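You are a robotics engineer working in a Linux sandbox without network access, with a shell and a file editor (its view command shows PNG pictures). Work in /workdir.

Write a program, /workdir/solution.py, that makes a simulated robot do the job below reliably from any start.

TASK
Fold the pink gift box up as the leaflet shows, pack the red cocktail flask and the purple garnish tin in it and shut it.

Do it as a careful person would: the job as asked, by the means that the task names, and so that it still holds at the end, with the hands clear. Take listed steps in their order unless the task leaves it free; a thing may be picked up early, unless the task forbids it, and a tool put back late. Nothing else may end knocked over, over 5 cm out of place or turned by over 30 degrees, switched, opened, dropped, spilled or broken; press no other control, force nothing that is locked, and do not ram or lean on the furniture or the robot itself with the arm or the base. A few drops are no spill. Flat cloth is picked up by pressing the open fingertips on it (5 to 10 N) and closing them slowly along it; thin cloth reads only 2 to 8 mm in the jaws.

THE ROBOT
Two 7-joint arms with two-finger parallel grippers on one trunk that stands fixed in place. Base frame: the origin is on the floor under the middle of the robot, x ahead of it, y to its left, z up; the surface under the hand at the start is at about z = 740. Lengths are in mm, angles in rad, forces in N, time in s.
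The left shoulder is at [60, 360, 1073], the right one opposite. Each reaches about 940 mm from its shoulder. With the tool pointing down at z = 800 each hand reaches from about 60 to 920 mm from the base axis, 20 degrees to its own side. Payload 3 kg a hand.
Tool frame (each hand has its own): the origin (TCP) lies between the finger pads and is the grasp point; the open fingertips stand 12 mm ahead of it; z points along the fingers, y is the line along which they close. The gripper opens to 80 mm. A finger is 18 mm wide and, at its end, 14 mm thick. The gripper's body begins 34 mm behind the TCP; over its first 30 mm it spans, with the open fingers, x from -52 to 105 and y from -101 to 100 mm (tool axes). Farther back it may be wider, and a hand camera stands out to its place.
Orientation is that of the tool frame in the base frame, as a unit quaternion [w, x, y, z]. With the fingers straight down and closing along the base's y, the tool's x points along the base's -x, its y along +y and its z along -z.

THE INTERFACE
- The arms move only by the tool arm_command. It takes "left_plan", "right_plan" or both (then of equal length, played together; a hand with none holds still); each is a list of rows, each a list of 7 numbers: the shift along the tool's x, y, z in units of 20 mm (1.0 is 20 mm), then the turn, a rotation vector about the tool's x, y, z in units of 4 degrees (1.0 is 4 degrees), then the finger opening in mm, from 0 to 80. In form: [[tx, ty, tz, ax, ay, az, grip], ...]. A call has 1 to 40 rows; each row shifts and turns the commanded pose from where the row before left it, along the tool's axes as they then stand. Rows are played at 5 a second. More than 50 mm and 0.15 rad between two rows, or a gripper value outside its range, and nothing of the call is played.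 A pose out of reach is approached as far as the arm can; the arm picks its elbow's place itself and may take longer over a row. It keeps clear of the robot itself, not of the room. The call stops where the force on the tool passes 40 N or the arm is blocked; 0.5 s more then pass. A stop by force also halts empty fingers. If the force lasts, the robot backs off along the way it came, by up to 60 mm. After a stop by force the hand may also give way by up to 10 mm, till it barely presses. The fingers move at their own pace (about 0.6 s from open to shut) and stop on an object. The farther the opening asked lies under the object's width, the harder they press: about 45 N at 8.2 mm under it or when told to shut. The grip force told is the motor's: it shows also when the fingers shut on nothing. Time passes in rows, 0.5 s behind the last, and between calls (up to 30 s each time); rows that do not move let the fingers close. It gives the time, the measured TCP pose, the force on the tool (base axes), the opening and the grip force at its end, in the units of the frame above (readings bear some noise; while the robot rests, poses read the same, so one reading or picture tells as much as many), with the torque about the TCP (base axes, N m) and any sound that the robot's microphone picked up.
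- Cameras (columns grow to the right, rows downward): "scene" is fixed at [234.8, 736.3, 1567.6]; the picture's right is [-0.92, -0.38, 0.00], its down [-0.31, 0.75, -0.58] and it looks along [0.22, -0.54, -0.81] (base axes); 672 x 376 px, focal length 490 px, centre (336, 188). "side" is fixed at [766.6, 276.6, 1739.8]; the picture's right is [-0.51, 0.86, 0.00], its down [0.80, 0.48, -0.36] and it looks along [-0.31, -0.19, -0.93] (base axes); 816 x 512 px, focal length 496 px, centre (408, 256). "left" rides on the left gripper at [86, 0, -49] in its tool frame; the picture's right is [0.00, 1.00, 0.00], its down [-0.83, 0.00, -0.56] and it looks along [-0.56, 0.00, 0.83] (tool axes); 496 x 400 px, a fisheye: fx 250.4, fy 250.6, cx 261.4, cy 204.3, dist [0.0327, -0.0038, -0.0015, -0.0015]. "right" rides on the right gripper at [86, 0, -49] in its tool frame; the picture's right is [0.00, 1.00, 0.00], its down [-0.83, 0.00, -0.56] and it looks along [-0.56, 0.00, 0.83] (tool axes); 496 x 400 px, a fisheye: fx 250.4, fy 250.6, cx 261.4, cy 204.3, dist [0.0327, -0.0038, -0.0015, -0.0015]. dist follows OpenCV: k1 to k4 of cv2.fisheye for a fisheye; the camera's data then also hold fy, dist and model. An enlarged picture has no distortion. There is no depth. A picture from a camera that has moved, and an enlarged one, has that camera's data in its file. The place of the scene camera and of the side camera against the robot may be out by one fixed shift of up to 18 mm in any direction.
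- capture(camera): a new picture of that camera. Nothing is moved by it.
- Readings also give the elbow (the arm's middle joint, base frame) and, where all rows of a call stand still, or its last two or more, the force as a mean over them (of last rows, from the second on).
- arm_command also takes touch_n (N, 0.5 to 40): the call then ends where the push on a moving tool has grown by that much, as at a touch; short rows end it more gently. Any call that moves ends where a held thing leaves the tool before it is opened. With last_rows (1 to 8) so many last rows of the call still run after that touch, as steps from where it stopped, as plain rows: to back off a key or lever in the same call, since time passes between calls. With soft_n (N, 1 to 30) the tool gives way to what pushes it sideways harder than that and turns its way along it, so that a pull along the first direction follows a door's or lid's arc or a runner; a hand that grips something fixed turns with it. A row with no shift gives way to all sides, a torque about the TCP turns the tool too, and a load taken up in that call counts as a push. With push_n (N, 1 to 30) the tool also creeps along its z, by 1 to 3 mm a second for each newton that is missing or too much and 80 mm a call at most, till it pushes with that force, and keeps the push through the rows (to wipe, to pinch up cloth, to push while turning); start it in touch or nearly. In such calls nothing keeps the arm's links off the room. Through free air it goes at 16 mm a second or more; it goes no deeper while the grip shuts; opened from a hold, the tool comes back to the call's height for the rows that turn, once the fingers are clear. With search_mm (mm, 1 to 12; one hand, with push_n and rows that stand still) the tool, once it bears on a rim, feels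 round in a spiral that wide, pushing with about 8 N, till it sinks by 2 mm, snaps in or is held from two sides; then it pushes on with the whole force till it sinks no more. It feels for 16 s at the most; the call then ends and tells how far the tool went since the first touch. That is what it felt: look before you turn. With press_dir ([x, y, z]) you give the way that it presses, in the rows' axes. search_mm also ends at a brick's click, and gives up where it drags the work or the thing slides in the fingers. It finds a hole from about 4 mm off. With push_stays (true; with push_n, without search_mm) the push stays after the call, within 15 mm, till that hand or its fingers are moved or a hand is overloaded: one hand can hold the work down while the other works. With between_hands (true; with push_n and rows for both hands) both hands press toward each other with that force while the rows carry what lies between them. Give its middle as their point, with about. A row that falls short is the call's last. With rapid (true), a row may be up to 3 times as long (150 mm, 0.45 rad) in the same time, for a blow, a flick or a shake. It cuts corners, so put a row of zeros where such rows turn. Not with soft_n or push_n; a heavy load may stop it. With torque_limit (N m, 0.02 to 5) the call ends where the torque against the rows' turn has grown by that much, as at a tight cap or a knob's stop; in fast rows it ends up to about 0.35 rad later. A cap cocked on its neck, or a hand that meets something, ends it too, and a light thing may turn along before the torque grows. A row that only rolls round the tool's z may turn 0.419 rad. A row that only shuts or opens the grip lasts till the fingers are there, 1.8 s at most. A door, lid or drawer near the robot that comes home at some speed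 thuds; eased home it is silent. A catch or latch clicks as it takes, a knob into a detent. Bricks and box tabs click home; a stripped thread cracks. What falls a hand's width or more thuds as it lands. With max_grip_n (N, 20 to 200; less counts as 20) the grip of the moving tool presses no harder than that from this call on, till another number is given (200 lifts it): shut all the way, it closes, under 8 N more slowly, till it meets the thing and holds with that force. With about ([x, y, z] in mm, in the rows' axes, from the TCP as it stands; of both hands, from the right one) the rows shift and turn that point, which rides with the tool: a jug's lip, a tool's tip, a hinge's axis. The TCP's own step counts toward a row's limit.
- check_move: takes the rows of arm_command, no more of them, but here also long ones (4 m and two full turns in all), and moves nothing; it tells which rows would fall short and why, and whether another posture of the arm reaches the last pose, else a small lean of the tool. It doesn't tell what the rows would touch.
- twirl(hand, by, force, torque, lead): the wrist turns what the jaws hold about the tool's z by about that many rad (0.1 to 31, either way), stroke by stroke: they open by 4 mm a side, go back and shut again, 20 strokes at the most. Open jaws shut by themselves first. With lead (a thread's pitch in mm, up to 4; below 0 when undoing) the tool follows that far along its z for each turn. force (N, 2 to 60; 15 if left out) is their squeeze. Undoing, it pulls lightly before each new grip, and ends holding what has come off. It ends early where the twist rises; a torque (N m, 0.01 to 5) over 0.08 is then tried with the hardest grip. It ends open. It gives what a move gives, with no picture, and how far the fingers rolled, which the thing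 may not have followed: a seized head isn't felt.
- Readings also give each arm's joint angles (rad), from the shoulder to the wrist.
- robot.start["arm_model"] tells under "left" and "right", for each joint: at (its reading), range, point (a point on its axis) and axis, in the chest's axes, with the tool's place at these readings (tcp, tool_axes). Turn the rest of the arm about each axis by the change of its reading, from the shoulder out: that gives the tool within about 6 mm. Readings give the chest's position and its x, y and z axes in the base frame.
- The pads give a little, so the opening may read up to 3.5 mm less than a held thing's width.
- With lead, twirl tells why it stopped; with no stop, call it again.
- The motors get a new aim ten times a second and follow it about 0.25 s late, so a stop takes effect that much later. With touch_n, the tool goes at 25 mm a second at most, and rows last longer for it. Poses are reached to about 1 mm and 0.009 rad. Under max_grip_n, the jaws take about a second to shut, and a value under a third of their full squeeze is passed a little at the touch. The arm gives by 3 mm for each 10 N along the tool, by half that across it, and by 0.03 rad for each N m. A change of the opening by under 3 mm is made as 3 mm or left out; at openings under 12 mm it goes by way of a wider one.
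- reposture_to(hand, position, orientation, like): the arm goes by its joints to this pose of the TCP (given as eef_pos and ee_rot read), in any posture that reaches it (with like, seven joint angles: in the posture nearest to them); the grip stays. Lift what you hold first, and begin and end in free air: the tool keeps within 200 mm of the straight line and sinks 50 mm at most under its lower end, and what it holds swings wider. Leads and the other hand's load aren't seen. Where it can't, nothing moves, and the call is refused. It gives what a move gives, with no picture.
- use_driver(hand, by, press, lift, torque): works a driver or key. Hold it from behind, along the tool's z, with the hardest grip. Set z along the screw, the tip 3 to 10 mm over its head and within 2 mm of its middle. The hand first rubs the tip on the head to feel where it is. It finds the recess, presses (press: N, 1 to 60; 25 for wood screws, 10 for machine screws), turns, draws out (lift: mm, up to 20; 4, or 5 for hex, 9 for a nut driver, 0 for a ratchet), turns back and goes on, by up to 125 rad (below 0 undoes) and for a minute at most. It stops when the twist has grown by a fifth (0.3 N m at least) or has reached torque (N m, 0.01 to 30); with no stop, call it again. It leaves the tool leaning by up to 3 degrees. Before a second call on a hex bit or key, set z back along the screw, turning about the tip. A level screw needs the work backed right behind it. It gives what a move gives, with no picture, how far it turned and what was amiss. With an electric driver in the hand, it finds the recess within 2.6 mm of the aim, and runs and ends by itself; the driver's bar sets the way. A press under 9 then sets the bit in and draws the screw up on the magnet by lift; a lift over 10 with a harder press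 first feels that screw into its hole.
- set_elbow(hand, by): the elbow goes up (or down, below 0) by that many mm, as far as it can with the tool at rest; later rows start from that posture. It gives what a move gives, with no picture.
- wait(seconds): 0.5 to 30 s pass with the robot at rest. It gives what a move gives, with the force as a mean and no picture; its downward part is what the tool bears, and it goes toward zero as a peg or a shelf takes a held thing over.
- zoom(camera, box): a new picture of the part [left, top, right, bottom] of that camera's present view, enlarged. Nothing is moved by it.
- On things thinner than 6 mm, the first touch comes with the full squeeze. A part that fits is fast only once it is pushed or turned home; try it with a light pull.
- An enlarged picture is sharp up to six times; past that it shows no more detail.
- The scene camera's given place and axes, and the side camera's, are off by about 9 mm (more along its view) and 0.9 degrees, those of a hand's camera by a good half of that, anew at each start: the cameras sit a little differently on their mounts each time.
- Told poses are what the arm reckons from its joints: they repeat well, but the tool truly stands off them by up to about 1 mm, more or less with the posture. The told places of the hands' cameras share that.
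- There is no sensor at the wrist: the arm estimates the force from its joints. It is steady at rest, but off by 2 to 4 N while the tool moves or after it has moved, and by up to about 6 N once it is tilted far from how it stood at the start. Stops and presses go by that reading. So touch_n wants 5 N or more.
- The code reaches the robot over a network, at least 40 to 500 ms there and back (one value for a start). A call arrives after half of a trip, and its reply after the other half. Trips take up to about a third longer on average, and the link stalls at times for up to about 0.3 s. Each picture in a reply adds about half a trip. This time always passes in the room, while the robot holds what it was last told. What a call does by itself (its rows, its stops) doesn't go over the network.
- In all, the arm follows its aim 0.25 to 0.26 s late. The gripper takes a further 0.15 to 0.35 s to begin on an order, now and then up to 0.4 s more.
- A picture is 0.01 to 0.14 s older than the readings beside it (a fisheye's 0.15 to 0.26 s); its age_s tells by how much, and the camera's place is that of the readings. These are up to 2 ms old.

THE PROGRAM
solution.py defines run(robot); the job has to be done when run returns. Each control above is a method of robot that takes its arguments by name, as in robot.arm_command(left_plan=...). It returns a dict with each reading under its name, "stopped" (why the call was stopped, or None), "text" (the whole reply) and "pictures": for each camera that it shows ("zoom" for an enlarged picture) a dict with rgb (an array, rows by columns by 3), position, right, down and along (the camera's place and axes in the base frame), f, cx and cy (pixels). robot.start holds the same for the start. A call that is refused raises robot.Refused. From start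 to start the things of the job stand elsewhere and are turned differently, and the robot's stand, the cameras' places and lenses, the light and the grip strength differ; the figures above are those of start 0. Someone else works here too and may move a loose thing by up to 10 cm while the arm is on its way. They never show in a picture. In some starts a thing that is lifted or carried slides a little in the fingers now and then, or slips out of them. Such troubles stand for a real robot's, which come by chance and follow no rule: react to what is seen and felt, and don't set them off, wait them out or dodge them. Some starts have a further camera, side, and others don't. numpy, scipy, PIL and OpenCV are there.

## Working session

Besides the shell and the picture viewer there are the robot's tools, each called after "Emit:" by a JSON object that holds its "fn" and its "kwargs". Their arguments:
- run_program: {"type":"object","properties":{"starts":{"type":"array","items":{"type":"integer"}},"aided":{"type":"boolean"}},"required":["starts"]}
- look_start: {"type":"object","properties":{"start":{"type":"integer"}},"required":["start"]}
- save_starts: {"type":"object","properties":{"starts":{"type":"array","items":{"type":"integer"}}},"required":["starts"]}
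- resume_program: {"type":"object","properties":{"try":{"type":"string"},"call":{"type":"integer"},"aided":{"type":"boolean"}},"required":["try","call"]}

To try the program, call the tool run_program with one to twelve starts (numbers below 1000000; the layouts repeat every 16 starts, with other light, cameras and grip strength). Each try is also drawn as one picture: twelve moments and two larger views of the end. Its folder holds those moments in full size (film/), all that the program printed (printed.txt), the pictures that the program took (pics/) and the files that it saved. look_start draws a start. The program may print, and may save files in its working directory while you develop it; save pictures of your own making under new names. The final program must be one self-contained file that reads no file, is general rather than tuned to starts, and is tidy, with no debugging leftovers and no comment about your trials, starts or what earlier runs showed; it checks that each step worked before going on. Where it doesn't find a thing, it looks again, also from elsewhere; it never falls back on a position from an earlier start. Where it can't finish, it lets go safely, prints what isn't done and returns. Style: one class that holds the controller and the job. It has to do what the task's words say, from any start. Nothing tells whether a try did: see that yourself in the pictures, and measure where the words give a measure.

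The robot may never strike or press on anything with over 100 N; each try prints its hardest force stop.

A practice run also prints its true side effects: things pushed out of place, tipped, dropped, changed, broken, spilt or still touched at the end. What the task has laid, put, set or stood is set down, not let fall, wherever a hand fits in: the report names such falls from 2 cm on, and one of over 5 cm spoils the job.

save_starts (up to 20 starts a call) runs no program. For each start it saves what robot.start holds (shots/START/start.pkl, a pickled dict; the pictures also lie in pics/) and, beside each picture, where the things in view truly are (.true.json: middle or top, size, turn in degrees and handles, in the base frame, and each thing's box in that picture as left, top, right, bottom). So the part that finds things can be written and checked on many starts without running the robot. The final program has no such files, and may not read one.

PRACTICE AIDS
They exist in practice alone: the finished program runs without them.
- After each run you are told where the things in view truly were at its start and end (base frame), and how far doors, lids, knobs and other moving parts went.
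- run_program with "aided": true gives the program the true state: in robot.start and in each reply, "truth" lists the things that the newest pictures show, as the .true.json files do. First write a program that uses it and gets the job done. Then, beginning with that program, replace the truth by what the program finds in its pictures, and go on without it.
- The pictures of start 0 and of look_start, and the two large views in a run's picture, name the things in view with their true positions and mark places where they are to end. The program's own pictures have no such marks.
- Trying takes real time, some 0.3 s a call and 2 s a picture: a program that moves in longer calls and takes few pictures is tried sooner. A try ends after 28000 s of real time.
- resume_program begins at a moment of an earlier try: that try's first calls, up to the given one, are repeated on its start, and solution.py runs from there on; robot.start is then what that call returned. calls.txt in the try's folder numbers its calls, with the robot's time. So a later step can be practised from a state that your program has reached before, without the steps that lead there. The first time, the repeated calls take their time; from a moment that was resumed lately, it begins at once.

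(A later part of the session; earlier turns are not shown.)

```bash
cd /workdir && sed -n 1,62p solution.py && sed -n 1372,1800p solution.py
```

```text
"""Fold the pink gift box, pack the flask and the tin, and shut the lid.

Box axes: u runs from the lid end to the front, v across it, z up; the origin
is the middle of the base, on the table. Lengths are in mm, angles in degrees.
"""
from contextlib import contextmanager, nullcontext, suppress
from itertools import islice, product

import cv2
import numpy as np
from scipy.spatial.distance import cdist
from scipy.spatial.transform import Rotation

TABLE = 740.0
UP = np.array([0.0, 0.0, 1.0])
DOWN = np.diag([-1.0, 1.0, -1.0])   # fingers down, camera toward the robot
HANDS = ('left', 'right')
OTHER = {'left': 'right', 'right': 'left'}
SHOULDER = {'left': np.array([60.0, 360.0]), 'right': np.array([60.0, -360.0])}
PARK = {'left': np.array([450.0, 500.0, 1040.0]), 'right': np.array([440.0, -170.0, 1040.0])}
LOOKOUT = {'left': np.array([440.0, 400.0, 1040.0]), 'right': PARK['right']}
ELBOW_OUT = {'left': 0.3, 'right': 0.1}     # the third joint's angle (rad) at which the arms have most room
LOW_ELBOW = 1135.0                  # the height of an elbow that is swung far out
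CRAMPED, REACH = 345.0, 785.0       # an upright hand works between these distances from its shoulder

TIP = 12.0                          # fingertips ahead of the TCP
PAD_HALF = 8.8                      # half the width of a fingertip
PAD_THICK = 14.3
HAND_BLOCKS = (((-26, 26), (-101, 101), (-95, -34)),    # body, camera and wrist, in the tool's axes
               ((26, 105), (-20, 20), (-70, -34)), ((-40, 40), (-40, 40), (-240, -95)))
CARD_HALF = 1.4                     # half the thickness of the card
CREASE_Z = 1.5                      # creases above the table

WALL = 53.0                         # from the foot crease to the top of a wall
RIM = 6.8                           # the narrow top of the front wall
STRIP = ('front', 'rim', 'inner')   # the panels that make the front wall
COVER = ('back', 'lid', 'flap')     # the panels that come over the box
SIDE_V, EAR_U, END_U = 76.5, 78.2, 81.5
LID, WING_V, WING, FLAP = 153.0, 72.3, 44.0, 43.8
FLAP_U = -END_U - WALL - LID
LOWEST_LID = 155.0                  # a hand under a lid that is open any wider would meet the table
PITCH = 42.0                        # how far the box is tipped forward to get behind its back wall
BALANCE = 28.0                      # the tilt at which the open lid weighs as much as the rest of the box
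POSE = ('x', 'y', 'yaw')
MOUNT = {(hand, k): 6.0 if k < 3 else 0.6 for hand in HANDS for k in range(6)}   # how far a camera may be out

THINGS = {'flask': (52.0, 90.0), 'tin': (52.0, 52.0)}   # width and length of the body
SWEEP = {'flask': 74.0, 'tin': 50.0}                    # how far it reaches from the fingers, with a margin
THING_HEIGHT = 18.0
LOW_GRIP, HIGH_GRIP = 3.0, 8.7      # fingertips above the table; a high grip keeps the hand above the box's walls
CARRY_HEIGHTS = range(45, 300, 20)  # of the fingertips; a thing that slips should not fall far
LEANS = (0, 15, 25, 35, 45)         # a hand that leans reaches farther
SHIFTS = (0, 110, -110, 190, -190)  # where the box may wait, beside its station, for a thing to be fetched
LEEWAY = 28.0                       # what the fingers need beside the card
CAP = 19.0                          # of the flask, beyond its body

AREA = ((200.0, 1100.0), (-700.0, 850.0))   # where things are looked for
CELL, FINE_CELL = 5.0, 2.0
MAP_ORIGIN = np.array([340.0, 140.0])       # the base's middle in the map of panels
EDGE_NOISE = 2.0                            # pixels
EDGE_ON = 0.15                              # a panel seen under a flatter angle (rad) shows no pink


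    # ------------------------------------------------------------ the flask and the tin

    @staticmethod
    def footprint(name, middle, heading):
        """Points that cover the flask or the tin as seen from above."""
        width, length = THINGS[name]
        grid = np.stack(np.meshgrid(np.linspace(-0.5, 0.5, 11) * length, np.linspace(-0.5, 0.5, 7) * width), -1)
        points = grid.reshape(-1, 2)
        if name == 'flask':
            points = np.vstack([points, [length / 2 + CAP / 2, 0], [length / 2 + CAP, 0]])
        else:
            points = points * np.minimum(1, width / 2 / (np.linalg.norm(points, axis=1, keepdims=True) + 1e-9))
        return middle + points @ rot(UP, heading)[:2, :2].T

    def room(self, name, points):
        """How far points are from the other thing."""
        others = [self.footprint(other, *found) for other, found in self.things.items() if other != name]
        return cdist(points, np.vstack(others)).min()

    @staticmethod
    def hand_meets(hand, place, axes, box):
        """Whether an open hand would meet points of the box as it comes down to this pose."""
        x, y, z = ((box - place) @ axes).T
        inward = np.array([*(SHOULDER[hand] - place[:2]), 0]) @ axes[:, :2]
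        joint = 88 * inward / np.linalg.norm(inward)
        wrist = (np.hypot(x - joint[0], y - joint[1]) < 58) & (z < -150)
        body = (np.abs(x) < 40) & (np.abs(y) < 106) & (z < -30)
        camera = (x > -58) & (x < 110) & (np.abs(y) < 45) & (z < -30)
        fingers = (np.abs(x) < 12) & (np.abs(y) < 56) & (z < TIP)
        return np.any(wrist | body | camera | fingers)

    def hand_fits(self, hand, name, place, axes, box):
        """Whether there is room for an open hand at this pose beside the box and the other thing."""
        tips = [(place + axes @ [0, sign * 45, TIP])[:2] for sign in (1, -1)]
        return not self.hand_meets(hand, place, axes, box) and self.room(name, tips) > 10

    def grips(self, hand, name, middle, heading, box, lean=0, height=HIGH_GRIP):
        """The poses in which a hand fits round a thing that lies there, the handiest first."""
        away = (middle - SHOULDER[hand]) / np.linalg.norm(middle - SHOULDER[hand])
        headings = (heading, heading + 180) if name == 'flask' else range(0, 360, 15)
        liked, slant = away if lean else unit(200), unit(lean)[1]
        for camera in sorted(headings, key=lambda h: -unit(h) @ liked):
            axes = rot(UP, camera) @ rot((0, 1, 0), -lean) @ upright(0)
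            place = [*(middle + 6 * slant * unit(camera)), TABLE + height + PAD_HALF * slant] - axes[:, 2] * TIP
            if (not lean or unit(camera) @ away > 0.5) and self.hand_fits(hand, name, place, axes, box):
                yield place, axes

    def in_box(self, name):
        """Points that cover a thing, along the box's axes."""
        return (self.footprint(name, *self.things[name]) - self.at(0, 0, 0)[:2]) @ self.axes[:2, :2]

    def inside(self, name):
        """Whether a thing lies within the walls of the box."""
        return bool(np.all(np.abs(self.in_box(name)) < 80))

    def at_station(self, folds):
        """The outline of the box as it will stand where it is folded."""
        return self.outline({**self.state, **dict(zip(POSE, [*self.station, 90])), **folds})

    def in_path(self, points, shift=0.0):
        """Whether the box would run into these points as it slides to its station, or by this much beyond it."""
        goal = [*(self.station + [0, shift]), 180 - 90 * self.facing]
        poses = np.linspace([self.state[key] for key in POSE], goal, 10)[1:]
        swept = np.vstack([self.outline({**self.state, **dict(zip(POSE, pose))}) for pose in poses])
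        return cdist(points, swept[swept[:, 2] < TABLE + 45, :2]).min() <= 6

    def leeway(self, name, middle, heading):
        """How far a thing that lies there is from the card at its station; 0 where the box is to slide."""
        points, card = self.footprint(name, middle, heading), self.at_station({})
        hull = cv2.convexHull(card[card[:, 2] < TABLE + 45, :2].astype(np.float32))
        beside = -max(cv2.pointPolygonTest(hull, point, True) for point in points.tolist())
        return 0 if beside > 0 and self.in_path(points) else beside

    def handy(self, name, middle, heading):
        """Whether the right hand will be able to take a thing from there while the lid stands open."""
        return (np.linalg.norm(middle - SHOULDER['right']) < REACH
                and any(self.grips('right', name, middle, heading, self.at_station(OPEN_BOX) + [10, -10, 0])))

    def grasp(self, hand, name, leans=(0,), height=HIGH_GRIP, like=None):
        """A pose in which a hand reaches a thing with its fingertips at this height, or None; like keeps its turn."""
        for lean in leans:
            poses = (pose for pose in self.grips(hand, name, *self.things[name], self.outline(self.state), lean, height)
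                     if like is None or Rotation.from_matrix(pose[1].T @ like).magnitude() < 0.6)
            for place, axes in islice(poses, 4):
                beyond = place + [*(place[:2] - SHOULDER[hand]) / 200, 0]
                if self.feasible((hand, next(self.routes(hand, (beyond, axes), 76)))):
                    return place, axes
        return None

    def pick(self, hand, name, leans=(0,), height=HIGH_GRIP):
        """Take a thing up off the table, looking again on the way down; gives the pose it was taken in."""
        for _ in range(4):
            pose = self.grasp(hand, name, leans, height)
            if pose is None:
                raise RuntimeError(f'the {name} is out of reach')
            self.travel(hand, (pose[0] + UP * 100, pose[1]), 76)
            if self.find(name, hand) > 12:
                continue
            place, axes = self.grasp(hand, name, leans, height, like=pose[1]) or pose
            self.move(hand, [(place + UP * 100, axes), (place + UP * 30, axes)], step=25, rest=2)
            if self.find(name, hand) > 8 or self.aim[hand][0][2] > place[2] + 50:
                continue
            self.move(hand, [(place, axes)], step=5, touch_n=12)
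            if abs(self.grip(hand, 40) - THINGS[name][0]) > 5:
                self.let_go(hand, 76)
                raise RuntimeError(f'the fingers missed the {name}')
            self.move(hand, [(place + UP * 15, axes)], step=8)
            return place, axes
        raise RuntimeError(f'the {name} does not stay in one place')

    def haul(self, hand, name, goal, corners=()):
        """Carry the held thing to a pose as low as the box allows: straight, or by the last of these corners."""
        def free(place, axes):
            under = (np.linalg.norm(box[:, :2] - place[:2], axis=1) < SWEEP[name]) & (box[:, 2] > place[2] - 22)
            return not under.any() and not self.hand_meets(hand, place, axes, box)

        def way_by(stops):
            stops = [[*stop[:2], TABLE + TIP] for stop in (start, *stops, goal[0])]
            line = np.vstack([np.linspace(a, b, 8, endpoint=False) for a, b in zip(stops, stops[1:])] + stops[-1:])
            level = [(place, rot(UP, turn * ramp(k, 0, 8)) @ axes) for k, place in enumerate(line)]
            needed = [next((h for h in CARRY_HEIGHTS if free(place + UP * h, turned)), CARRY_HEIGHTS[-1])
                      for place, turned in level]
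            heights = np.maximum.accumulate(needed + [0])[1:]       # it rises a step before it has to
            return [(place + UP * height, turned) for (place, turned), height in zip(level, heights)]
        box = self.outline(self.state) + UP * 12
        start, axes = self.aim[hand]
        turn = self.heading(hand, goal[1]) - self.heading(hand, axes)
        ways = [way_by(corners[first:]) for first in range(len(corners), -1, -1)]
        for way in sorted(ways, key=lambda way: way[-1][0][2]):
            if self.feasible((hand, way + [goal])):
                return self.move(hand, way + [goal], rest=2)
        return self.travel(hand, goal, self.opening[hand])

    def put(self, hand, pose, opening):
        """Lower the held thing until it stands, and let it go."""
        place, axes = pose
        self.move(hand, [(np.array([*place[:2], self.aim[hand][0][2]]), axes)])
        try:
            self.move(hand, [(place + UP * 4, axes)], step=5, touch_n=10)
        except RuntimeError:
            if self.aim[hand][0][2] > place[2] + 12:
                raise
        else:
            self.move(hand, [(place - UP * 0.5, axes)], step=1.5, rest=1)
        self.grip(hand, opening)
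        self.rise(hand, 70)

    def lay_down(self, hand, name, place, axes):
        """Carry the held thing to a pose on the table and leave it there."""
        self.haul(hand, name, (place + UP * 15, axes))
        self.put(hand, (place, axes), 76)

    def bring(self, hand, name, source, deliver):
        """Deliver the held thing; if that fails with the thing still in hand, put it back."""
        try:
            deliver()
        except RuntimeError:
            if self.opening[hand] < THINGS[name][0] and self.width(hand) > 44:
                self.lay_down(hand, name, *source)
            raise

    def moved(self, name, pose, spot, turn):
        """Where a hand that takes a thing in this pose ends, once it has turned it and brought it to a spot."""
        middle = self.things[name][0]
        place, axes = self.swung(pose, np.array([*middle, 0]), UP, turn)
        return place + [*(spot - middle), 0], axes

    def free_spots(self, hand, name, pose):
        """Places on the bare table where a hand can leave a thing out of the way, and its turn; the best first."""
        middle, heading = self.things[name]
        wood = np.max([self.plan_view(view, 'wood') for view in next(self.overviews())], 0)
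        bare = cv2.erode((wood > 0.5).astype(np.uint8), np.ones((5, 5), np.uint8))
        own, corner = self.footprint(name, middle, heading), np.array([self.edge, self.table_end])
        box, reach = self.outline(self.state), max(REACH, np.linalg.norm(middle - SHOULDER[hand]))
        spots = [np.array([x, y]) for x in np.arange(corner[0], 900, 10) for y in np.arange(corner[1], 200, 10)]
        spots = sorted((spot for spot in spots if np.linalg.norm(spot - SHOULDER[hand]) < reach),
                       key=lambda spot: np.linalg.norm(spot - middle))

        def suits(spot):
            points = self.footprint(name, spot, heading + turn)
            if np.linalg.norm(spot - SHOULDER['right']) > REACH - 2 * spare or np.any(points < corner + 12 + spare):
                return False
            rows, columns = ((points - np.array(AREA)[:, 0]) / CELL).round().astype(int).T
            return (np.all((bare[rows, columns] > 0) | (cdist(points, own).min(1) < 35))
                    and self.room(name, points) > 20 + spare
                    and self.hand_fits(hand, name, *self.moved(name, pose, spot, turn), box)
                    and self.leeway(name, spot, heading + turn) > LEEWAY + 3 + spare
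                    and (not handy or self.handy(name, spot, heading + turn)))
        demands = (True,) if self.leeway(name, middle, heading) > LEEWAY else (True, False)
        for handy, spare, turn in product(demands, (16, 8, 0), (0, 45, -45, 90) if name == 'flask' else (0,)):
            yield from ((spot, turn) for spot in islice(filter(suits, spots), 1))

    def set_aside(self, name):
        """Move a thing over the table to a better place, if there is one."""
        self.park()
        hand, pose = next(((hand, pose) for hand in HANDS[::-1] if (pose := self.grasp(hand, name, LEANS, LOW_GRIP))),
                          (None, None))
        if pose is None:
            if name == 'flask':     # the tin may leave no room for the fingers
                self.set_aside('tin')
            raise RuntimeError(f'the {name} is out of reach')
        for spot, turn in self.free_spots(hand, name, pose):
            if self.feasible((hand, next(self.routes(hand, self.moved(name, pose, spot, turn), 76)))):
                source = self.pick(hand, name, LEANS, LOW_GRIP)
                goal = self.moved(name, source, spot, turn)
                self.bring(hand, name, source, lambda: self.lay_down(hand, name, *goal))
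                self.rise(hand, 30)
                self.find(name, hand)
                self.park('left')
                return

    def make_way(self, name):
        """Slide the box along the table's edge until a hand can get at a thing that lies close to it."""
        def frees(shift):
            box = self.at_station({}) + [0, shift, 0]
            return any(CRAMPED < np.linalg.norm(middle - SHOULDER[hand]) < REACH + 3.5 * lean
                       and any(self.grips(hand, name, middle, heading, box, lean, LOW_GRIP))
                       for hand, lean in product(HANDS, LEANS))
        middle, heading = self.things[name]
        loose = np.vstack([self.footprint(other, *self.things[other]) for other in THINGS if other not in self.packed])
        shifts = [shift for shift in SHIFTS if frees(shift) and not self.in_path(loose, shift)] or SHIFTS
        self.square_up(shifts[max(0, self.tries - 1) % len(shifts)])

    def seek(self, name):
        """Find a thing again; one that is not to be seen may have rolled under the lid, and is fetched from there."""
        try:
            self.find(name)
        except RuntimeError:
            self.square_up(max(SHIFTS))
            self.find(name)
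            if not self.inside(name):
                self.set_aside(name)

    def slot(self, name, sign):
        """Where a thing goes in the box, and the hand's azimuth; sign tells which end the cap is at."""
        if name == 'flask':
            return (20, -sign * CAP / 2), 90
        flask, grid = self.packed['flask'], product(range(-40, 41, 10), repeat=2)
        for spot, azimuth in product(sorted(grid, key=lambda p: np.hypot(p[0] + 40, p[1])), (15, 90)):
            across = unit(azimuth + 90) * (59 + PAD_THICK) / 2
            tips = np.array([spot + across, spot - across])
            if np.abs(tips).max() < 62 and cdist(tips, flask).min() > 12 and cdist([spot], flask).min() > 29:
                return spot, azimuth
        raise RuntimeError('there is no room for the tin in the box')

    def pack(self, name):
        """Lay a thing in the open box."""
        self.release()
        if self.tries:
            self.seek(name)
        if self.inside(name):
            return
        if not self.grasp('right', name):
            self.make_way(name)
            self.set_aside(name)
        self.square_up()
        self.look('left')
        source = self.pick('right', name)
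        spot, azimuth = self.slot(name, np.sign(unit(self.things[name][1]) @ source[1][:2, 0]))

        def deliver():
            round_lid = [self.at(u, -82 - SWEEP[name], 0) for u in (-330, -130)]
            self.haul('right', name, self.tool((*spot, 85), azimuth), round_lid)
            if self.observe('left') > 25:
                raise RuntimeError('the box has been moved')
            self.put('right', self.tool((*spot, 11.5), azimuth), 59)
        self.bring('right', name, source, deliver)
        self.move('right', [(*self.tool((*spot, 130), azimuth), 80)], rest=2)
        self.find(name)

    # ------------------------------------------------------------ the job

    def calibration_views(self):
        """Pictures of the flat blank by both hands, from several heights and sides."""
        over = {}
        for hand, u in zip(HANDS, sorted((60 * self.facing, -230 * self.facing), reverse=True)):
            out = self.at(u, 0, 0)[:2] - [30, 0] - SHOULDER[hand]
            over[hand] = np.array([*(SHOULDER[hand] + out * min(1, 730 / np.linalg.norm(out))), TABLE])
        for heading, height in ((180, 230), (255, 150), (180, 100), (105, 150)):
            self.play({hand: [(over[hand] + UP * height, upright(heading), 80.0)] for hand in HANDS}, rest=2)
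            yield from (self.capture(hand) for hand in HANDS)

    def survey(self):
        """Find the blank and the table, and learn from the blank how the cameras sit on the hands."""
        self.state.update(dict.fromkeys(MOUNT, 0.0))
        loose = {'x': 20.0, 'y': 20.0, 'yaw': 5.0, **MOUNT}
        for wide in self.overviews():
            rough = self.search_table(wide, self.state)
            if self.refine(wide, rough, loose, (20, 14, 9, 5, 3))[3] > 0.7:
                break
        else:
            raise RuntimeError('the blank is not to be seen')
        self.state = rough
        views = list(self.calibration_views())
        state = self.refine(views, rough, loose, (20, 14, 9, 5, 3, 3))[0]
        if any(self.refine([view], state, {'x': 0.1}, (3,))[3] < 0.75 for view in views):
            raise RuntimeError('the pictures of the blank do not agree')
        self.state = state
        self.edge, self.table_end = self.find_table(wide + views[:4])
        self.things = {name: found for name in THINGS if (found := self.find_thing(wide + views[:4], name))}

    def choose_station(self):
        """Choose where to fold the box: by the table's edge, in reach and, if it can be, clear of the things."""
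        x = self.edge + 91
        farthest = min(np.sqrt(REACH ** 2 - (x + 45) ** 2) - 285, np.sqrt(REACH ** 2 - (x - 50) ** 2) - 390)
        roomy = 0.3 * x + 15        # farther left, the left forearm would be in the right hand's way
        places = [np.array([x, min(y, farthest)]) for y in roomy + np.arange(0, 31, 10)]
        for self.station in places + places[:1]:
            if not self.awkward():
                break

    def hindering(self):
        """The things that are in the way, the worst first."""
        leeway = {name: self.leeway(name, *self.things[name]) for name in THINGS}
        return sorted((name for name in THINGS if leeway[name] < LEEWAY), key=leeway.get)

    def awkward(self):
        """The things that are in the way, and then those that could not be packed from where they lie."""
        return list(dict.fromkeys(self.hindering() + [n for n in THINGS if not self.handy(n, *self.things[n])]))

    def make_room(self):
        """Look where the things lie now, and move those that lie awkwardly."""
        self.release()
        self.park()
        for name in THINGS:
            self.find(name)
        for name in self.awkward():
            self.set_aside(name)
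        if self.hindering():
            raise RuntimeError(f'the {self.hindering()[0]} is still in the way')

    def stand_clear(self):
        """Take both hands off the work, the holding one last."""
        for hand in sorted(HANDS, key=lambda name: name == self.holder):
            try:
                if hand == self.holder:
                    self.release()
                elif self.aim[hand][0][2] < TABLE + 120 or self.opening[hand] == 0:
                    self.let_go(hand, back=20)
            except RuntimeError as trouble:
                print(f'The {hand} hand does not come free: {trouble}')
        self.park()

    def step(self, what, action, done=None, panels=(), tries=4):
        """Do something until the pictures show that it is done; after trouble, start from a fresh look."""
        for self.tries in range(tries):
            try:
                if done is None or not done():
                    action()
                if done is None or done():
                    return
                print(f'{what}: not done yet')
            except RuntimeError as trouble:
                print(f'{what}: {trouble}')
                self.stand_clear()
                if self.station is not None:
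                    self.find_box(self.side(1), *panels)
        raise RuntimeError(f'could not {what}')

    def fold_step(self, what, action, least, *panels):
        """A step that is done once these panels stand at that angle or more."""
        self.step(what, action, lambda: all(self.state[name] >= least for name in panels), panels)

    def prepare(self):
        self.step('survey the table', self.survey)
        for name in set(THINGS) - set(self.things):
            self.find(name)
        self.choose_station()
        if self.awkward():
            self.step('make room', self.make_room, tries=7)

    def fold_sides(self):
        self.fold_step('raise the near side', self.raise_near_side, 32, self.side(1))
        self.fold_step('raise the far side', self.raise_far_side, 32, self.side(-1))
        self.fold_step('set the sides upright', self.set_sides, 66, self.side(1), self.side(-1))
        self.step('turn the blank round', self.turn_round, lambda: self.facing > 0)

    def fold_ears(self):
        for su, kind in ((1, 'front ear'), (-1, 'back ear')):
            for sv in (-1, 1):
                name = part(kind, sv)
                self.fold_step(f'fold in a {kind}', lambda: self.fold_ear(name, su, sv), 66, name)

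    def fold_front(self):
        self.fold_step('raise the front wall', self.raise_front, 30, 'front')
        self.step('lock the front wall', self.roll_front, lambda: self.clicks and self.state['front'] > 80, STRIP)

    def fold_back(self):
        self.step('make room', self.make_room, tries=7)
        self.step('raise the back wall', self.raise_back, lambda: self.state['back'] >= 30, COVER)
        for sv in (1, -1, 1):
            name = part('wing', sv)
            self.step('fold in a wing', lambda: self.crease_wing(sv), lambda: self.state[name] >= 85, (*COVER, name))
        self.step('fold in the flap', self.crease_flap, lambda: self.state['flap'] >= 35, COVER)
        self.step('set the box on its base', lambda: self.rock(False), lambda: not self.state['tipped'], COVER)
        self.step('raise the back wall again', self.raise_back, lambda: self.state['back'] >= 30, COVER)
        self.step('press the front wall home', self.seat_front)

    def pack_things(self):
        for name in THINGS:
            self.step(f'pack the {name}', lambda: self.pack(name), lambda: self.inside(name), tries=7)
            self.packed[name] = self.in_box(name)

    def shut_box(self):
        self.step('shut the lid', self.shut_lid, lambda: self.lid_slope() < 5 and abs(self.state['back'] - 90) < 9,
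                  COVER)

    def run(self):
        """Go through the stages; whatever happens, end with the hands clear."""
        stages = [('finding the things', self.prepare), ('the sides', self.fold_sides),
                  ('the ears', self.fold_ears), ('the front wall', self.fold_front),
                  ('the back wall and the lid', self.fold_back), ('packing', self.pack_things),
                  ('shutting the box', self.shut_box)]
        try:
            while stages:
                stages[0][1]()
                stages.pop(0)
            print('The box is folded, packed and shut.')
        except (RuntimeError, ValueError, IndexError, cv2.error) as trouble:
            print(f'Stopped: {trouble}. Not done: {", ".join(what for what, _ in stages)}.')
        try:
            self.stand_clear()
        except RuntimeError as trouble:
            print(f'The hands stay where they are: {trouble}')


def run(robot):
    GiftBoxJob(robot).run()
```

```bash
cd /workdir && cut -c1-200 runs/084_start151/calls.txt | head -80; ls dev; sed -n 1,80p dev/clean.py
```

```text
1 1.2 s reposture_to
2 1.5 s check_move
3 4.1 s arm_command
4 4.3 s check_move
5 6.5 s arm_command
6 8.2 s arm_command
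7 8.5 s capture
8 8.8 s capture
9 11.6 s arm_command
10 11.9 s capture
11 12.2 s capture
12 15.5 s arm_command
13 15.8 s capture
14 16.1 s capture
15 19.4 s arm_command
16 19.6 s capture
17 20.0 s capture
18 23.2 s arm_command
19 23.4 s capture
20 23.8 s capture
21 26.1 s reposture_to
22 26.4 s check_move
23 29.9 s arm_command
24 31.0 s reposture_to
25 31.2 s check_move
26 34.8 s arm_command
27 35.0 s capture
28 35.4 s capture
29 35.9 s check_move
30 37.7 s arm_command
31 38.0 s capture
32 38.3 s capture
33 38.9 s check_move
34 39.2 s check_move
35 40.3 s reposture_to
36 40.5 s check_move
37 43.2 s arm_command
38 43.5 s capture
39 43.9 s check_move
40 45.9 s arm_command
41 46.1 s capture
42 48.3 s arm_command
43 49.9 s arm_command
44 51.0 s arm_command
45 51.3 s check_move
46 54.4 s arm_command
47 55.3 s arm_command
48 56.6 s arm_command
49 58.1 s arm_command
50 59.7 s arm_command
51 61.2 s arm_command
52 62.3 s arm_command
53 62.5 s capture
54 62.9 s check_move
55 65.1 s arm_command
56 65.3 s check_move
57 68.8 s arm_command
58 69.2 s check_move
59 70.9 s arm_command
60 71.2 s capture
61 71.5 s capture
62 74.3 s check_move
63 76.4 s arm_command
64 78.2 s arm_command
65 78.5 s capture
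66 78.8 s capture
67 79.6 s check_move
68 81.7 s arm_command
69 82.0 s capture
70 82.3 s capture
71 82.7 s check_move
72 84.4 s arm_command
73 84.7 s capture
74 85.0 s capture
75 88.0 s check_move
76 90.1 s arm_command
77 91.8 s arm_command
78 92.1 s capture
79 92.5 s capture
80 93.0 s check_move
a.png
arm.py
armclear.py
b.png
brief.sh
c.png
clean.py
devlog.py
e1.py
e10.py
e11.py
e12.py
e13.py
e14.py
e15.py
e16.py
e17.py
e18.py
e19.py
e2.py
e20.py
e21.py
e3.py
e4.py
e5.py
e6.py
e7.py
e8.py
e9.py
ed.py
fail.py
fallen.py
geo.py
holds.py
joints.py
last.sh
lib.py
m_left.png
m_right.png
m_scene.png
m_side.png
mall.sh
margins.py
mk.sh
mock.py
mock2.py
mock3.py
mont.py
multi.py
once.py
p1.py
p2.py
p3.py
p4.py
p5.py
p6.py
p7.py
p8.py
pic.py
prises.py
q.py
q1.py
rebuild.py
rect.py
refit.py
refit2.py
refit3.py
relook.py
rolltrace.py
scan.py
seg.py
snap.py
t1.py
t2.py
t3.py
t4.py
t5.py
t6.py
things.py
top.py
trace.py
vt.py
wingclear.py
x1.py
# clean.py: helpers to look again at the pictures of a clean run. open_run(RUN) -> (s, F, view)
import sys,pickle,glob,json,os,numpy as np,cv2
sys.path.insert(0,'/workdir/dev')
from PIL import Image
from relook import G,R,draw
def pic(f):
    p={k:np.array(v) if isinstance(v,list) else v for k,v in json.load(open(f[:-3]+'json')).items()}; p['rgb']=np.array(Image.open(f).convert('RGB')); return p
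def tool(p):
    A=np.column_stack([p[k] for k in('right','down','along')])@np.array([[0,1,0],[-.83,0,-.56],[-.56,0,.83]]); U,_,V=np.linalg.svd(A); A=U@V
    return p['position']-A@[86,0,-49],A
class J(G['GiftBoxJob']):
    def refine(s,*a,**k):
        r=super().refine(*a,**k); s.q=r[2:]; return r
def open_run(run):
    d=glob.glob(f'/workdir/runs/{run}*')[0]
    caps=[int(l.split()[0]) for l in open(d+'/calls.txt') if l.strip().endswith('capture')]
    files=[f for f in sorted(glob.glob(d+'/pics/*.png'),key=lambda f:int(os.path.basename(f).split('_')[0])) if not os.path.basename(f).startswith('000')]
    F=dict(zip(caps,files)); s=J(R)
    def view(f,other):
        s.pose=lambda h: other; return s.make_view(f.split('_')[-1][:-4],pic(f))
    V=[view(f,tool(pic(files[i^1]))) for i,f in enumerate(files[:10])]
    loose={'x':20.,'y':20.,'yaw':5.,**G['MOUNT']}
    s.state=s.refine(V[2:],s.search_table(V[:2],s.state),loose,(20,14,9,5,3,3))[0]
    s.edge,s.table_end=s.find_table(V[:6])
    return s,F,view
def built(s,**k):
    s.state={**s.state,**dict.fromkeys(G['PANELS'],90.),'back':40.,'lid':0.,'flap':0.,'wing+':0.,'wing-':0.,'back ear+':85.,'back ear-':85.,'yaw':90.,**k}
```

```bash
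cd /workdir && sed -n 1,60p dev/relook.py; echo ------; sed -n 1,80p dev/mock3.py; echo -----; cat dev/mall.sh; sed -n 440,490p solution.py; sed -n 786,826p solution.py; sed -n 908,958p solution.py
```

```text
# relook.py RUN n... : refit the looks with these call numbers offline; overlay in /tmp/look.png.  load(run) gives (look, pictures) pairs
import sys,pickle,glob,json,os,numpy as np,cv2
from PIL import Image
np.set_printoptions(precision=1,suppress=True,linewidth=200)
G={}; exec(open('/workdir/solution.py').read().split('# ---------------------------------------------------------------- development')[0],G)
class R: start=pickle.load(open('/workdir/shots/0/start.pkl','rb'))
def load(run):
    d=glob.glob(f'/workdir/runs/{run}*')[0]; looks,snaps,rec=pickle.load(open(d+'/dev.pkl','rb'))
    P=[(f,json.load(open(f))) for f in sorted(glob.glob(d+'/pics/*.json')) if 'true' not in f and not os.path.basename(f).startswith('000')]
    for l in looks:
        pics=[]
        for n,h in l['n']:
            last=[r for r in rec if r['n']<n]
            if not last: break
            r=last[-1]['r']; from scipy.spatial.transform import Rotation as Rot
            q=r[h+'_ee_rot']; c=np.array(r[h+'_eef_pos'])+Rot.from_quat([*q[1:],q[0]]).as_matrix()@[86,0,-49]
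            C=[(np.linalg.norm(c-j['position']),f,j) for f,j in P if f.endswith(h+'.json')]
            l['reading']=r; pics.append((n,h,[x for x in C if x[0]<14]))
        l['cands']=pics
    # file numbers rise with the call numbers: take the candidate whose offset is nearest the previous one
    off=None; out=[]
    for l in looks:
        pics=[]
        for n,h,C in l['cands']:
            if not C: continue
            num=lambda x:int(os.path.basename(x[1]).split('_')[0])
            x=min(C,key=lambda x:abs(num(x)-n-(off or 0))); off=num(x)-n
            pics.append((h,{**{k:np.array(v) if isinstance(v,list) else v for k,v in x[2].items()},'file':x[1][:-4]+'png'}))
        if len(pics)==len(l['n']): out.append((l,pics))
    return out
def views(s,l,pics):
    s.cast=dict(l['cast']); l['prior'].setdefault('pitch',0.0); l['prior'].setdefault('tipped',0.0); s.state=dict(l['prior']); s.reading=l['reading']
    return [s.make_view(h,{**p,'rgb':np.array(Image.open(p['file']).convert('RGB'))}) for h,p in pics]
def draw(s,v,states):
    im=cv2.resize(np.ascontiguousarray(v['rgb'][...,::-1]),None,fx=1.3,fy=1.3)
    for st,c in zip(states,((0,255,0),(255,255,0),(0,0,255))):
        if st:
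            px=s.project(v,s.outline(st),st); seen=s.visible_edges(v,st)[0]
            for p in px[seen]: cv2.circle(im,tuple(np.rint(p*1.3).astype(int).tolist()),1,c,-1)
    return im
if __name__=='__main__':
    s=G['GiftBoxJob'](R); ims=[]
    for l,pics in load(sys.argv[1]):
        if str(l['n'][-1][0]) in sys.argv[2:]:
            V=views(s,l,pics); r=s.fit(V,l['prior'],l['panels']); t=l['truth']
            f=lambda st:st and ' '.join(f'{k}={st[k]:.1f}' for k in [*G['POSE'],*l['panels']] if k in st)
            print(l['n'],l['who'],os.path.basename(pics[0][1]['file']),'prior',f(l['prior']),'| was',f(l['result']),'| now',f(r),'| true',f(t))
            ims+=[draw(s,v,[l['prior'],r]) for v in V]
    cv2.imwrite('/tmp/look.png',np.hstack(ims[:3]))
------
# kinematic stand-in with joints and arm-arm clearance:  mock3.py [-v] starts...
import sys,pickle,json,traceback,numpy as np
sys.path.insert(0,'/workdir/dev')
from arm import *
G={}; exec(open('/workdir/solution.py').read(),G); G['print']=print
V='-v' in sys.argv
np.set_printoptions(precision=2,suppress=True,linewidth=200)
H=('left','right')
EDGE={0:(360,-280),1:(410,-280),2:(410,-325),3:(460,-225),4:(510,-425),5:(460,-430),6:(410,-280),7:(510,-230),8:(410,-280),9:(460,-370),10:(460,-330),11:(410,-425),12:(360,-425),13:(360,-330),14:(460,-425),15:(510,-430)}
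def truth(s):
    import glob; T={}
    for f in glob.glob(f'/workdir/shots/{s}/pics/*.true.json'):
        t=json.load(open(f)); T.update({x['name']:x for x in (t['things'] if isinstance(t,dict) else t)})
    return T
class R:
    class Refused(Exception): pass
    def __init__(m,s):
        m.start=pickle.load(open(f'/workdir/shots/{s}/start.pkl','rb')); m.s=dict(m.start); m.s['text']=''; m.s['stopped']=None; m.n=0
        m.q={h:track(h,m.s[h+'_joint angles'],*m.pose(h))[0] for h in H}; m.log=[]; m.sync()
    def pose(m,h):
        q=m.s[h+'_ee_rot']; return np.array(m.s[h+'_eef_pos']),Rot.from_quat([*q[1:],q[0]]).as_matrix()
    def sync(m):
        for h in H: m.s[h+'_joint angles']=list(m.q[h]); m.s[h+'_elbow']=list(fk(h,m.q[h])[2][3])
    def follow(m,plans):
        q=dict(m.q); X={h:m.pose(h) for h in H}; worst=(999,'',''); short=0; lim=(9,'')
        for i in range(max(len(p) for p in plans.values())):
            for h,p in plans.items():
                r=p[i]
                if not any(r[:6]): continue
                x,M=X[h]; n=int(max(np.linalg.norm(r[:3])*20/30,np.linalg.norm(r[3:6])*4/6))+1; d=M@np.array(r[:3])*20/n; Q=Rot.from_rotvec(np.radians(np.array(r[3:6])*4)/n).as_matrix()
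                for _ in range(n): x=x+d; M=M@Q; q[h],e=track(h,q[h],x,M)
                X[h]=x,M; short=max(short,e); g=np.minimum(q[h]-RG[:,0],RG[:,1]-q[h]); lim=min(lim,(round(g.min(),2),f'{h[0]}{g.argmin()+1}'))
            if np.linalg.norm(X['left'][0]-X['right'][0])<420 and any(any(p[i][:6]) for p in plans.values()): worst=min(worst,clear(q['left'],q['right'],*[m.s[h+'_gripper_width'] for h in H]))
        return q,X,worst,short,lim
    def note(m,worst,short,lim):
        st=[f.name for f in traceback.extract_stack() if f.filename=='<string>']; k=max([i for i,n in enumerate(st) if n=='step'] or [0])
        m.log.append(('/'.join(n for n in st[k+1:] if n not in('<lambda>','play','call','move')),worst,short,lim,[round(swivel(h,m.q[h])) for h in H]))
    def arm_command(m,left_plan=None,right_plan=None,**k):
        m.s=dict(m.s); m.n+=1; plans={h:p for h,p in zip(H,(left_plan,right_plan)) if p}
        for p in plans.values():
            assert 1<=len(p)<=40,len(p); json.dumps(p)
            for r in p: assert np.linalg.norm(r[:3])*20<=50 and np.radians(np.linalg.norm(r[3:6])*4)<=.15 and 0<=r[6]<=80,r
        m.q,X,*res=m.follow(plans); m.note(*res)
        for h,p in plans.items():
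            r=p[-1]; q=Rot.from_matrix(X[h][1]).as_quat(); m.s[h+'_eef_pos']=list(X[h][0]); m.s[h+'_ee_rot']=[q[3],*q[:3]]; m.s[h+'_gripper_width']={0:2.6,40:51}.get(r[6],r[6])
            m.s[h+'_ft_force']=[0,0,25*(abs(np.linalg.norm(p[0][:3])*20-1.1)<.12)]
        m.s['clock']+=len(left_plan or right_plan)*.2+.8; m.s['text']='heard: click'; m.sync()
        return m.s
    def reposture_to(m,hand,position,orientation,like):
        json.dumps([position,orientation,like]); m.s=dict(m.s); m.s[hand+'_eef_pos']=position; m.s[hand+'_ee_rot']=orientation; m.n+=1
        q,e=track(hand,like,*m.pose(hand)); assert e<3,e; q0=m.q[hand]; worst=(999,'',''); dev=0
        for t in np.linspace(0,1,6):
            m.q={**m.q,hand:q0+(q-q0)*t}; worst=min(worst,clear(m.q['left'],m.q['right'])); dev=max(dev,np.linalg.norm(fk(hand,m.q[hand])[0]-position))
        m.note(worst,0,(9,'')); m.dev.append(round(dev)); m.sync(); m.s['clock']+=1.5; return m.s
    dev=[]
    def set_elbow(m,hand,by):
        m.n+=1; q=m.q[hand]; p,M,P,_=fk(hand,q); z=P[3][2]+by; sw=swivel(hand,q)
        while fk(hand,q)[2][3][2]>z and sw<100: sw+=4; q=ik(hand,(p,M),sw,q)[0]
        m.q[hand]=q; m.sync(); return m.s
    def check_move(m,**k):
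        assert all(1<=len(p)<=40 for p in k.values()) and len({len(p) for p in k.values()})==1; json.dumps(k); m.n+=1
        _,_,worst,short,lim=m.follow({h[:-5]:p for h,p in k.items()})
        if short>3 or worst[0]<-8:
            if V: print('   check',traceback.extract_stack()[-5].name,worst,round(short),lim)
            return {'short':1,'text':''}
        return {'text':''}
    def wait(m,seconds): m.s['clock']+=seconds; return m.s
    def capture(m,camera): m.n+=1; return {**m.s,'pictures':m.start['pictures']}
class J(G['GiftBoxJob']):
    def survey(s):
        T=truth(s.no); b=T['pink gift box']; s.state.update(x=b['centre'][0],y=b['centre'][1],yaw=(b['yaw']-90)%360); s.edge,s.table_end=EDGE[s.no%16]
        f=T['red cocktail flask']; t=T.get('purple garnish tin',{'centre':[865,46]})
        s.things={'flask':(np.array(f['centre'][:2])-9.5*G['unit'](f['yaw']+90),f['yaw']+90),'tin':(np.array(t['centre'][:2],float),0)}
        next(s.overviews()); list(s.calibration_views())
    def choose_station(s):
        super().choose_station(); s.lee={n:s.leeway(n,*s.things[n]) for n in s.things}
    def make_view(s,h,p): return None
    def plan_view(s,*a): return np.ones((180,310))
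    def observe(s,h,*p):
        s.robot.n+=1
-----
#!/bin/bash
cd /workdir; python3 dev/mock3.py 0 1 2 3 4 5 6 7 > /tmp/m1.txt 2>&1 &  python3 dev/mock3.py 8 9 10 11 12 13 14 15 > /tmp/m2.txt 2>&1; wait; cat /tmp/m1.txt /tmp/m2.txt | grep -v 'hand-hand.*short 0\|^The box is folded\|r7$'
        return max(guesses, key=lambda guess: self.agreement(views, guess))

    # ------------------------------------------------------------ table, flask and tin

    def find_table(self, views):
        """Where the table's near edge (x) and its right end (y) are."""
        rise_x = rise_y = 0
        for view in views:
            orange = self.plan_view(view, 'orange')
            known = (self.plan_view(view, 'usable') > 0.99) & (self.plan_view(view, 'pink') < 0.1)
            rise_x = rise_x + (orange[2:] - orange[:-2]) * (known[2:] & known[:-2])
            rise_y = rise_y + (orange[:, 2:] - orange[:, :-2]) * (known[:, 2:] & known[:, :-2])
        x, y = (np.arange(*span, CELL)[1:-1] for span in AREA)
        row = np.argmax(rise_x.sum(1) * (x < self.state['x']))
        column = np.argmax(rise_y[row:row + 80].sum(0) * (y < self.state['y'] - 150))
        return x[row], y[column]

    def patches(self, view, name):
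        """Middle, size and heading of each patch on the table that has the colour of the flask or the tin."""
        colour = self.plan_view(view, name, THING_HEIGHT / 2, FINE_CELL)
        for level in (0.5, 0.8, 1.1):       # pink card in shadow is nearly as red as the flask
            patch = cv2.morphologyEx((colour > level).astype(np.uint8), cv2.MORPH_CLOSE, np.ones((7, 7), np.uint8))
            for contour in cv2.findContours(patch, cv2.RETR_LIST, cv2.CHAIN_APPROX_SIMPLE)[0]:
                if cv2.contourArea(contour, True) < 0:      # an outer edge, not that of a hole
                    corners = contour[:, 0, ::-1] * FINE_CELL + [AREA[0][0], AREA[1][0]]
                    middle, size, heading = cv2.minAreaRect(corners.astype(np.float32))
                    yield np.array(middle, float), np.sort(size) + FINE_CELL, heading + 90 * (size[1] > size[0])

    def find_thing(self, views, name):
        """Middle and heading of the flask's or the tin's body, or None if no view shows it.

        The flask has a white label, and it heads toward its golden cap.
        """
        def along(key, distances):
            sites = [[*(middle + distance * unit(heading)), TABLE + THING_HEIGHT] for distance in distances]
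            return read(view[key], self.project(view, np.array(sites))).mean()
        best, found = 30.0, None
        cap = THINGS[name][1] / 2 + np.array([7, 11, 15])
        for view in views:
            eye = self.camera(view)[0]
            for middle, size, heading in self.patches(view, name):
                smear = np.linalg.norm(middle - eye[:2]) * THING_HEIGHT / (eye[2] - TABLE)
                excess = size - THINGS[name]
                doubt = np.abs(excess - np.clip(excess, 0, smear)).sum() * 1.5 + smear / 2
                if (doubt < best and np.linalg.norm(middle - SHOULDER['right']) < REACH + 170
                        and (name == 'tin' or along('flask', range(-15, 16, 5)) < 0.25)):
                    best, found = doubt, (middle, heading + 180 * (along('yellow', -cap) > along('yellow', cap)))
        return found

    # ------------------------------------------------------------ arms

        self.observe(hand, *panels)

    def approach(self, hand, goal, opening):
        """Travel to a pose over the box and make sure that the box is still there."""
        self.travel(hand, goal, opening)
        if self.observe(hand) > 25:
            raise RuntimeError('the box has been moved')

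    def overviews(self):
        """Pairs of pictures of the table from above, each from other places."""
        self.park()
        for shift in ((0, 0, 0), (120, -120, 40), (60, 120, 40), (-70, 0, 80), (220, -60, 50)):
            self.play({hand: [(LOOKOUT[hand] + shift, DOWN)] for hand in HANDS}, rest=2)
            yield [self.capture(hand) for hand in HANDS]

    def find_box(self, *panels):
        """Find the box again from above, wherever it is and whether or not it lies on its lid."""
        guesses = [self.state]
        if 'back' in panels and 20 < self.state['back'] < 70:
            guesses.append({**self.state, 'tipped': not self.state['tipped']})
        for views in self.overviews():
            fits = [self.fit(views, guess, panels) or self.fit(views, self.search_table(views, guess), panels)
                    for guess in guesses]
            if any(fits):
                self.state = max(filter(None, fits), key=lambda state: self.agreement(views, state))
                return
        raise RuntimeError('the box is not to be seen')

    def find(self, name, hand='right'):
        """Find the flask or the tin, first from where a hand is."""
        found = self.find_thing([self.capture(hand)], name)
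        if not found:
            found = next(filter(None, (self.find_thing(views, name) for views in self.overviews())), None)
        if not found:
            raise RuntimeError(f'the {name} is not to be seen')
        moved = np.linalg.norm(found[0] - self.things[name][0]) if name in self.things else np.inf
        self.things[name] = found
        return moved

    # ------------------------------------------------------------ holding and moving the box

        self.look('right', 'back')

    def square_up(self, shift=0.0):
        """Slide the box by its near side wall to the place where both arms can work on it."""
        def askew():
            return 180 - 90 * self.facing - self.state['yaw'] % 360
        goal = np.array([*self.station, TABLE]) + [0, shift, 0]
        for _ in range(3):
            off = np.abs([*(goal - self.at(0, 0, 0))[:2], askew()]) / [11, 13, 4]
            if off.max() < (2 if self.state['tipped'] else 1):
                return
            self.release()
            self.rock(False)
            angle = max(self.state[self.side(1)], 56)
            holds = [('right', -55, 180, 0), ('right', -60, 180, -15)]
            holds.insert(0 if angle > 66 else 2, ('left', 0, 0, 0))
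            first = self.tries % 2 if self.state['back'] < 8 else 0     # a raised lid is in the right hand's way
            for hand, u, azimuth, lean in holds[first:] + holds[:first]:
                self.park(OTHER[hand])
                over, pinch = (self.astride(u, azimuth, angle, radius, lean) for radius in (107, 47))
                place, axes = self.swung(pinch, self.at(0, 0, 0), UP, askew())
                way = next(self.routes(hand, over, 36)) + [pinch, (place + goal - self.at(0, 0, 0), axes)]
                if self.feasible((hand, way)):
                    break
            else:
                raise RuntimeError('neither hand can bring the box to its place')
            self.pinch_side(hand, u, azimuth, lean=lean)
            self.carry(hand, self.at(0, 0, 0), goal, askew())
            self.release()
            self.look(hand, self.side(1))
        raise RuntimeError('the box does not come to its place')

    def turn_round(self):
        """Lift the blank by a side wall and turn it so that its lid lies to the right."""
        self.square_up()
        self.release()
        self.park('right')
        tilt = self.pinch_side('left', 60, 0)
        self.swing_side('left', 60, 0, tilt, tilt - 5)
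        middle = self.at(60, 0, 0)
        clear = np.array([self.edge + 40, middle[1], TABLE + 35])    # of what stands farther back
        down = np.array([self.edge + 88, self.station[1] - 60, TABLE])
        stops = [middle, middle + UP * 35, clear, clear, down + UP * 35, down + UP]
        askew = 270 - self.state['yaw']
        for start, goal, degrees in zip(stops, stops[1:], (0, askew, 180, 0, 0)):
            self.carry('left', start, goal, degrees)
        self.release()
        self.look('left', self.side(1), self.side(-1))

    # ------------------------------------------------------------ folding
```

```bash
cd /workdir && cut -c1-200 runs/084_start151/calls.txt | sed -n 80,146p | tr '\n' ';'; ls runs/084_start151/pics | grep png | tr '\n' ' '; ls -d runs/*start{7,23,39,55,71,87,103,119,135,151} 2>/dev/null | tr '\n' ' '; ls shots | tr '\n' ' '
```

```text
80 93.0 s check_move;81 95.1 s arm_command;82 95.4 s capture;83 95.9 s capture;84 96.3 s check_move;85 98.1 s arm_command;86 98.4 s capture;87 98.7 s capture;88 101.7 s check_move;89 103.8 s arm_command;90 105.6 s arm_command;91 105.8 s capture;92 106.2 s capture;93 106.9 s check_move;94 109.0 s arm_command;95 109.3 s capture;96 109.6 s capture;97 110.0 s check_move;98 111.8 s arm_command;99 112.0 s capture;100 112.4 s capture;101 115.4 s check_move;102 117.5 s arm_command;103 119.2 s arm_command;104 119.4 s capture;105 119.8 s capture;106 120.4 s check_move;107 122.5 s arm_command;108 122.8 s capture;109 123.2 s capture;110 123.5 s check_move;111 125.4 s arm_command;112 125.6 s capture;113 125.9 s capture;114 128.8 s check_move;115 131.0 s arm_command;116 132.7 s arm_command;117 132.9 s capture;118 133.3 s capture;119 133.9 s check_move;120 136.1 s arm_command;121 136.3 s capture;122 136.7 s capture;123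 137.1 s check_move;124 138.9 s arm_command;125 139.1 s capture;126 139.4 s capture;127 142.8 s check_move;128 144.9 s arm_command;129 146.7 s arm_command;130 147.0 s capture;131 147.3 s capture;132 148.0 s check_move;133 150.2 s arm_command;134 150.4 s capture;135 150.8 s capture;136 151.2 s check_move;137 153.0 s arm_command;138 153.2 s capture;139 153.6 s capture;140 156.9 s check_move;141 159.1 s arm_command;142 160.8 s arm_command;143 161.1 s capture;144 161.4 s capture;145 162.1 s check_move;146 164.2 s arm_command;000_left.png 000_right.png 000_scene.png 000_side.png 008_left.png 009_right.png 012_left.png 013_right.png 015_left.png 016_right.png 019_left.png 020_right.png 022_left.png 023_right.png 032_right.png 033_right.png 037_left.png 038_right.png 045_right.png 048_right.png 063_right.png 072_left.png 073_right.png 078_left.png 079_right.png 083_right.png 084_right.png 087_left.png 088_right.png 093_left.png 094_right.png 098_right.png 099_right.png 103_left.png 104_right.png 109_left.png 110_right.png 113_right.png 114_right.png 118_left.png 119_right.png 124_left.png 125_right.png 129_right.png 130_right.png 133_left.png 134_right.png 139_left.png 140_right.png 143_right.png 144_right.png 148_left.png 149_right.png 154_left.png 155_right.png 158_right.png 159_right.png 162_left.png 163_right.png 168_left.png 169_right.png runs/041_start23 runs/044_start39 runs/045_start39 runs/047_start39 runs/048_start39 runs/049_start39 runs/052_start55 runs/062_start71 runs/067_start39 runs/068_start39 runs/069_start87 runs/070_start87 runs/073_start87 runs/074_start103 runs/076_start119 runs/083_start135 runs/084_start151 0 1 10 11 12 13 14 15 2 3 4 5 6 7 8 9 
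```

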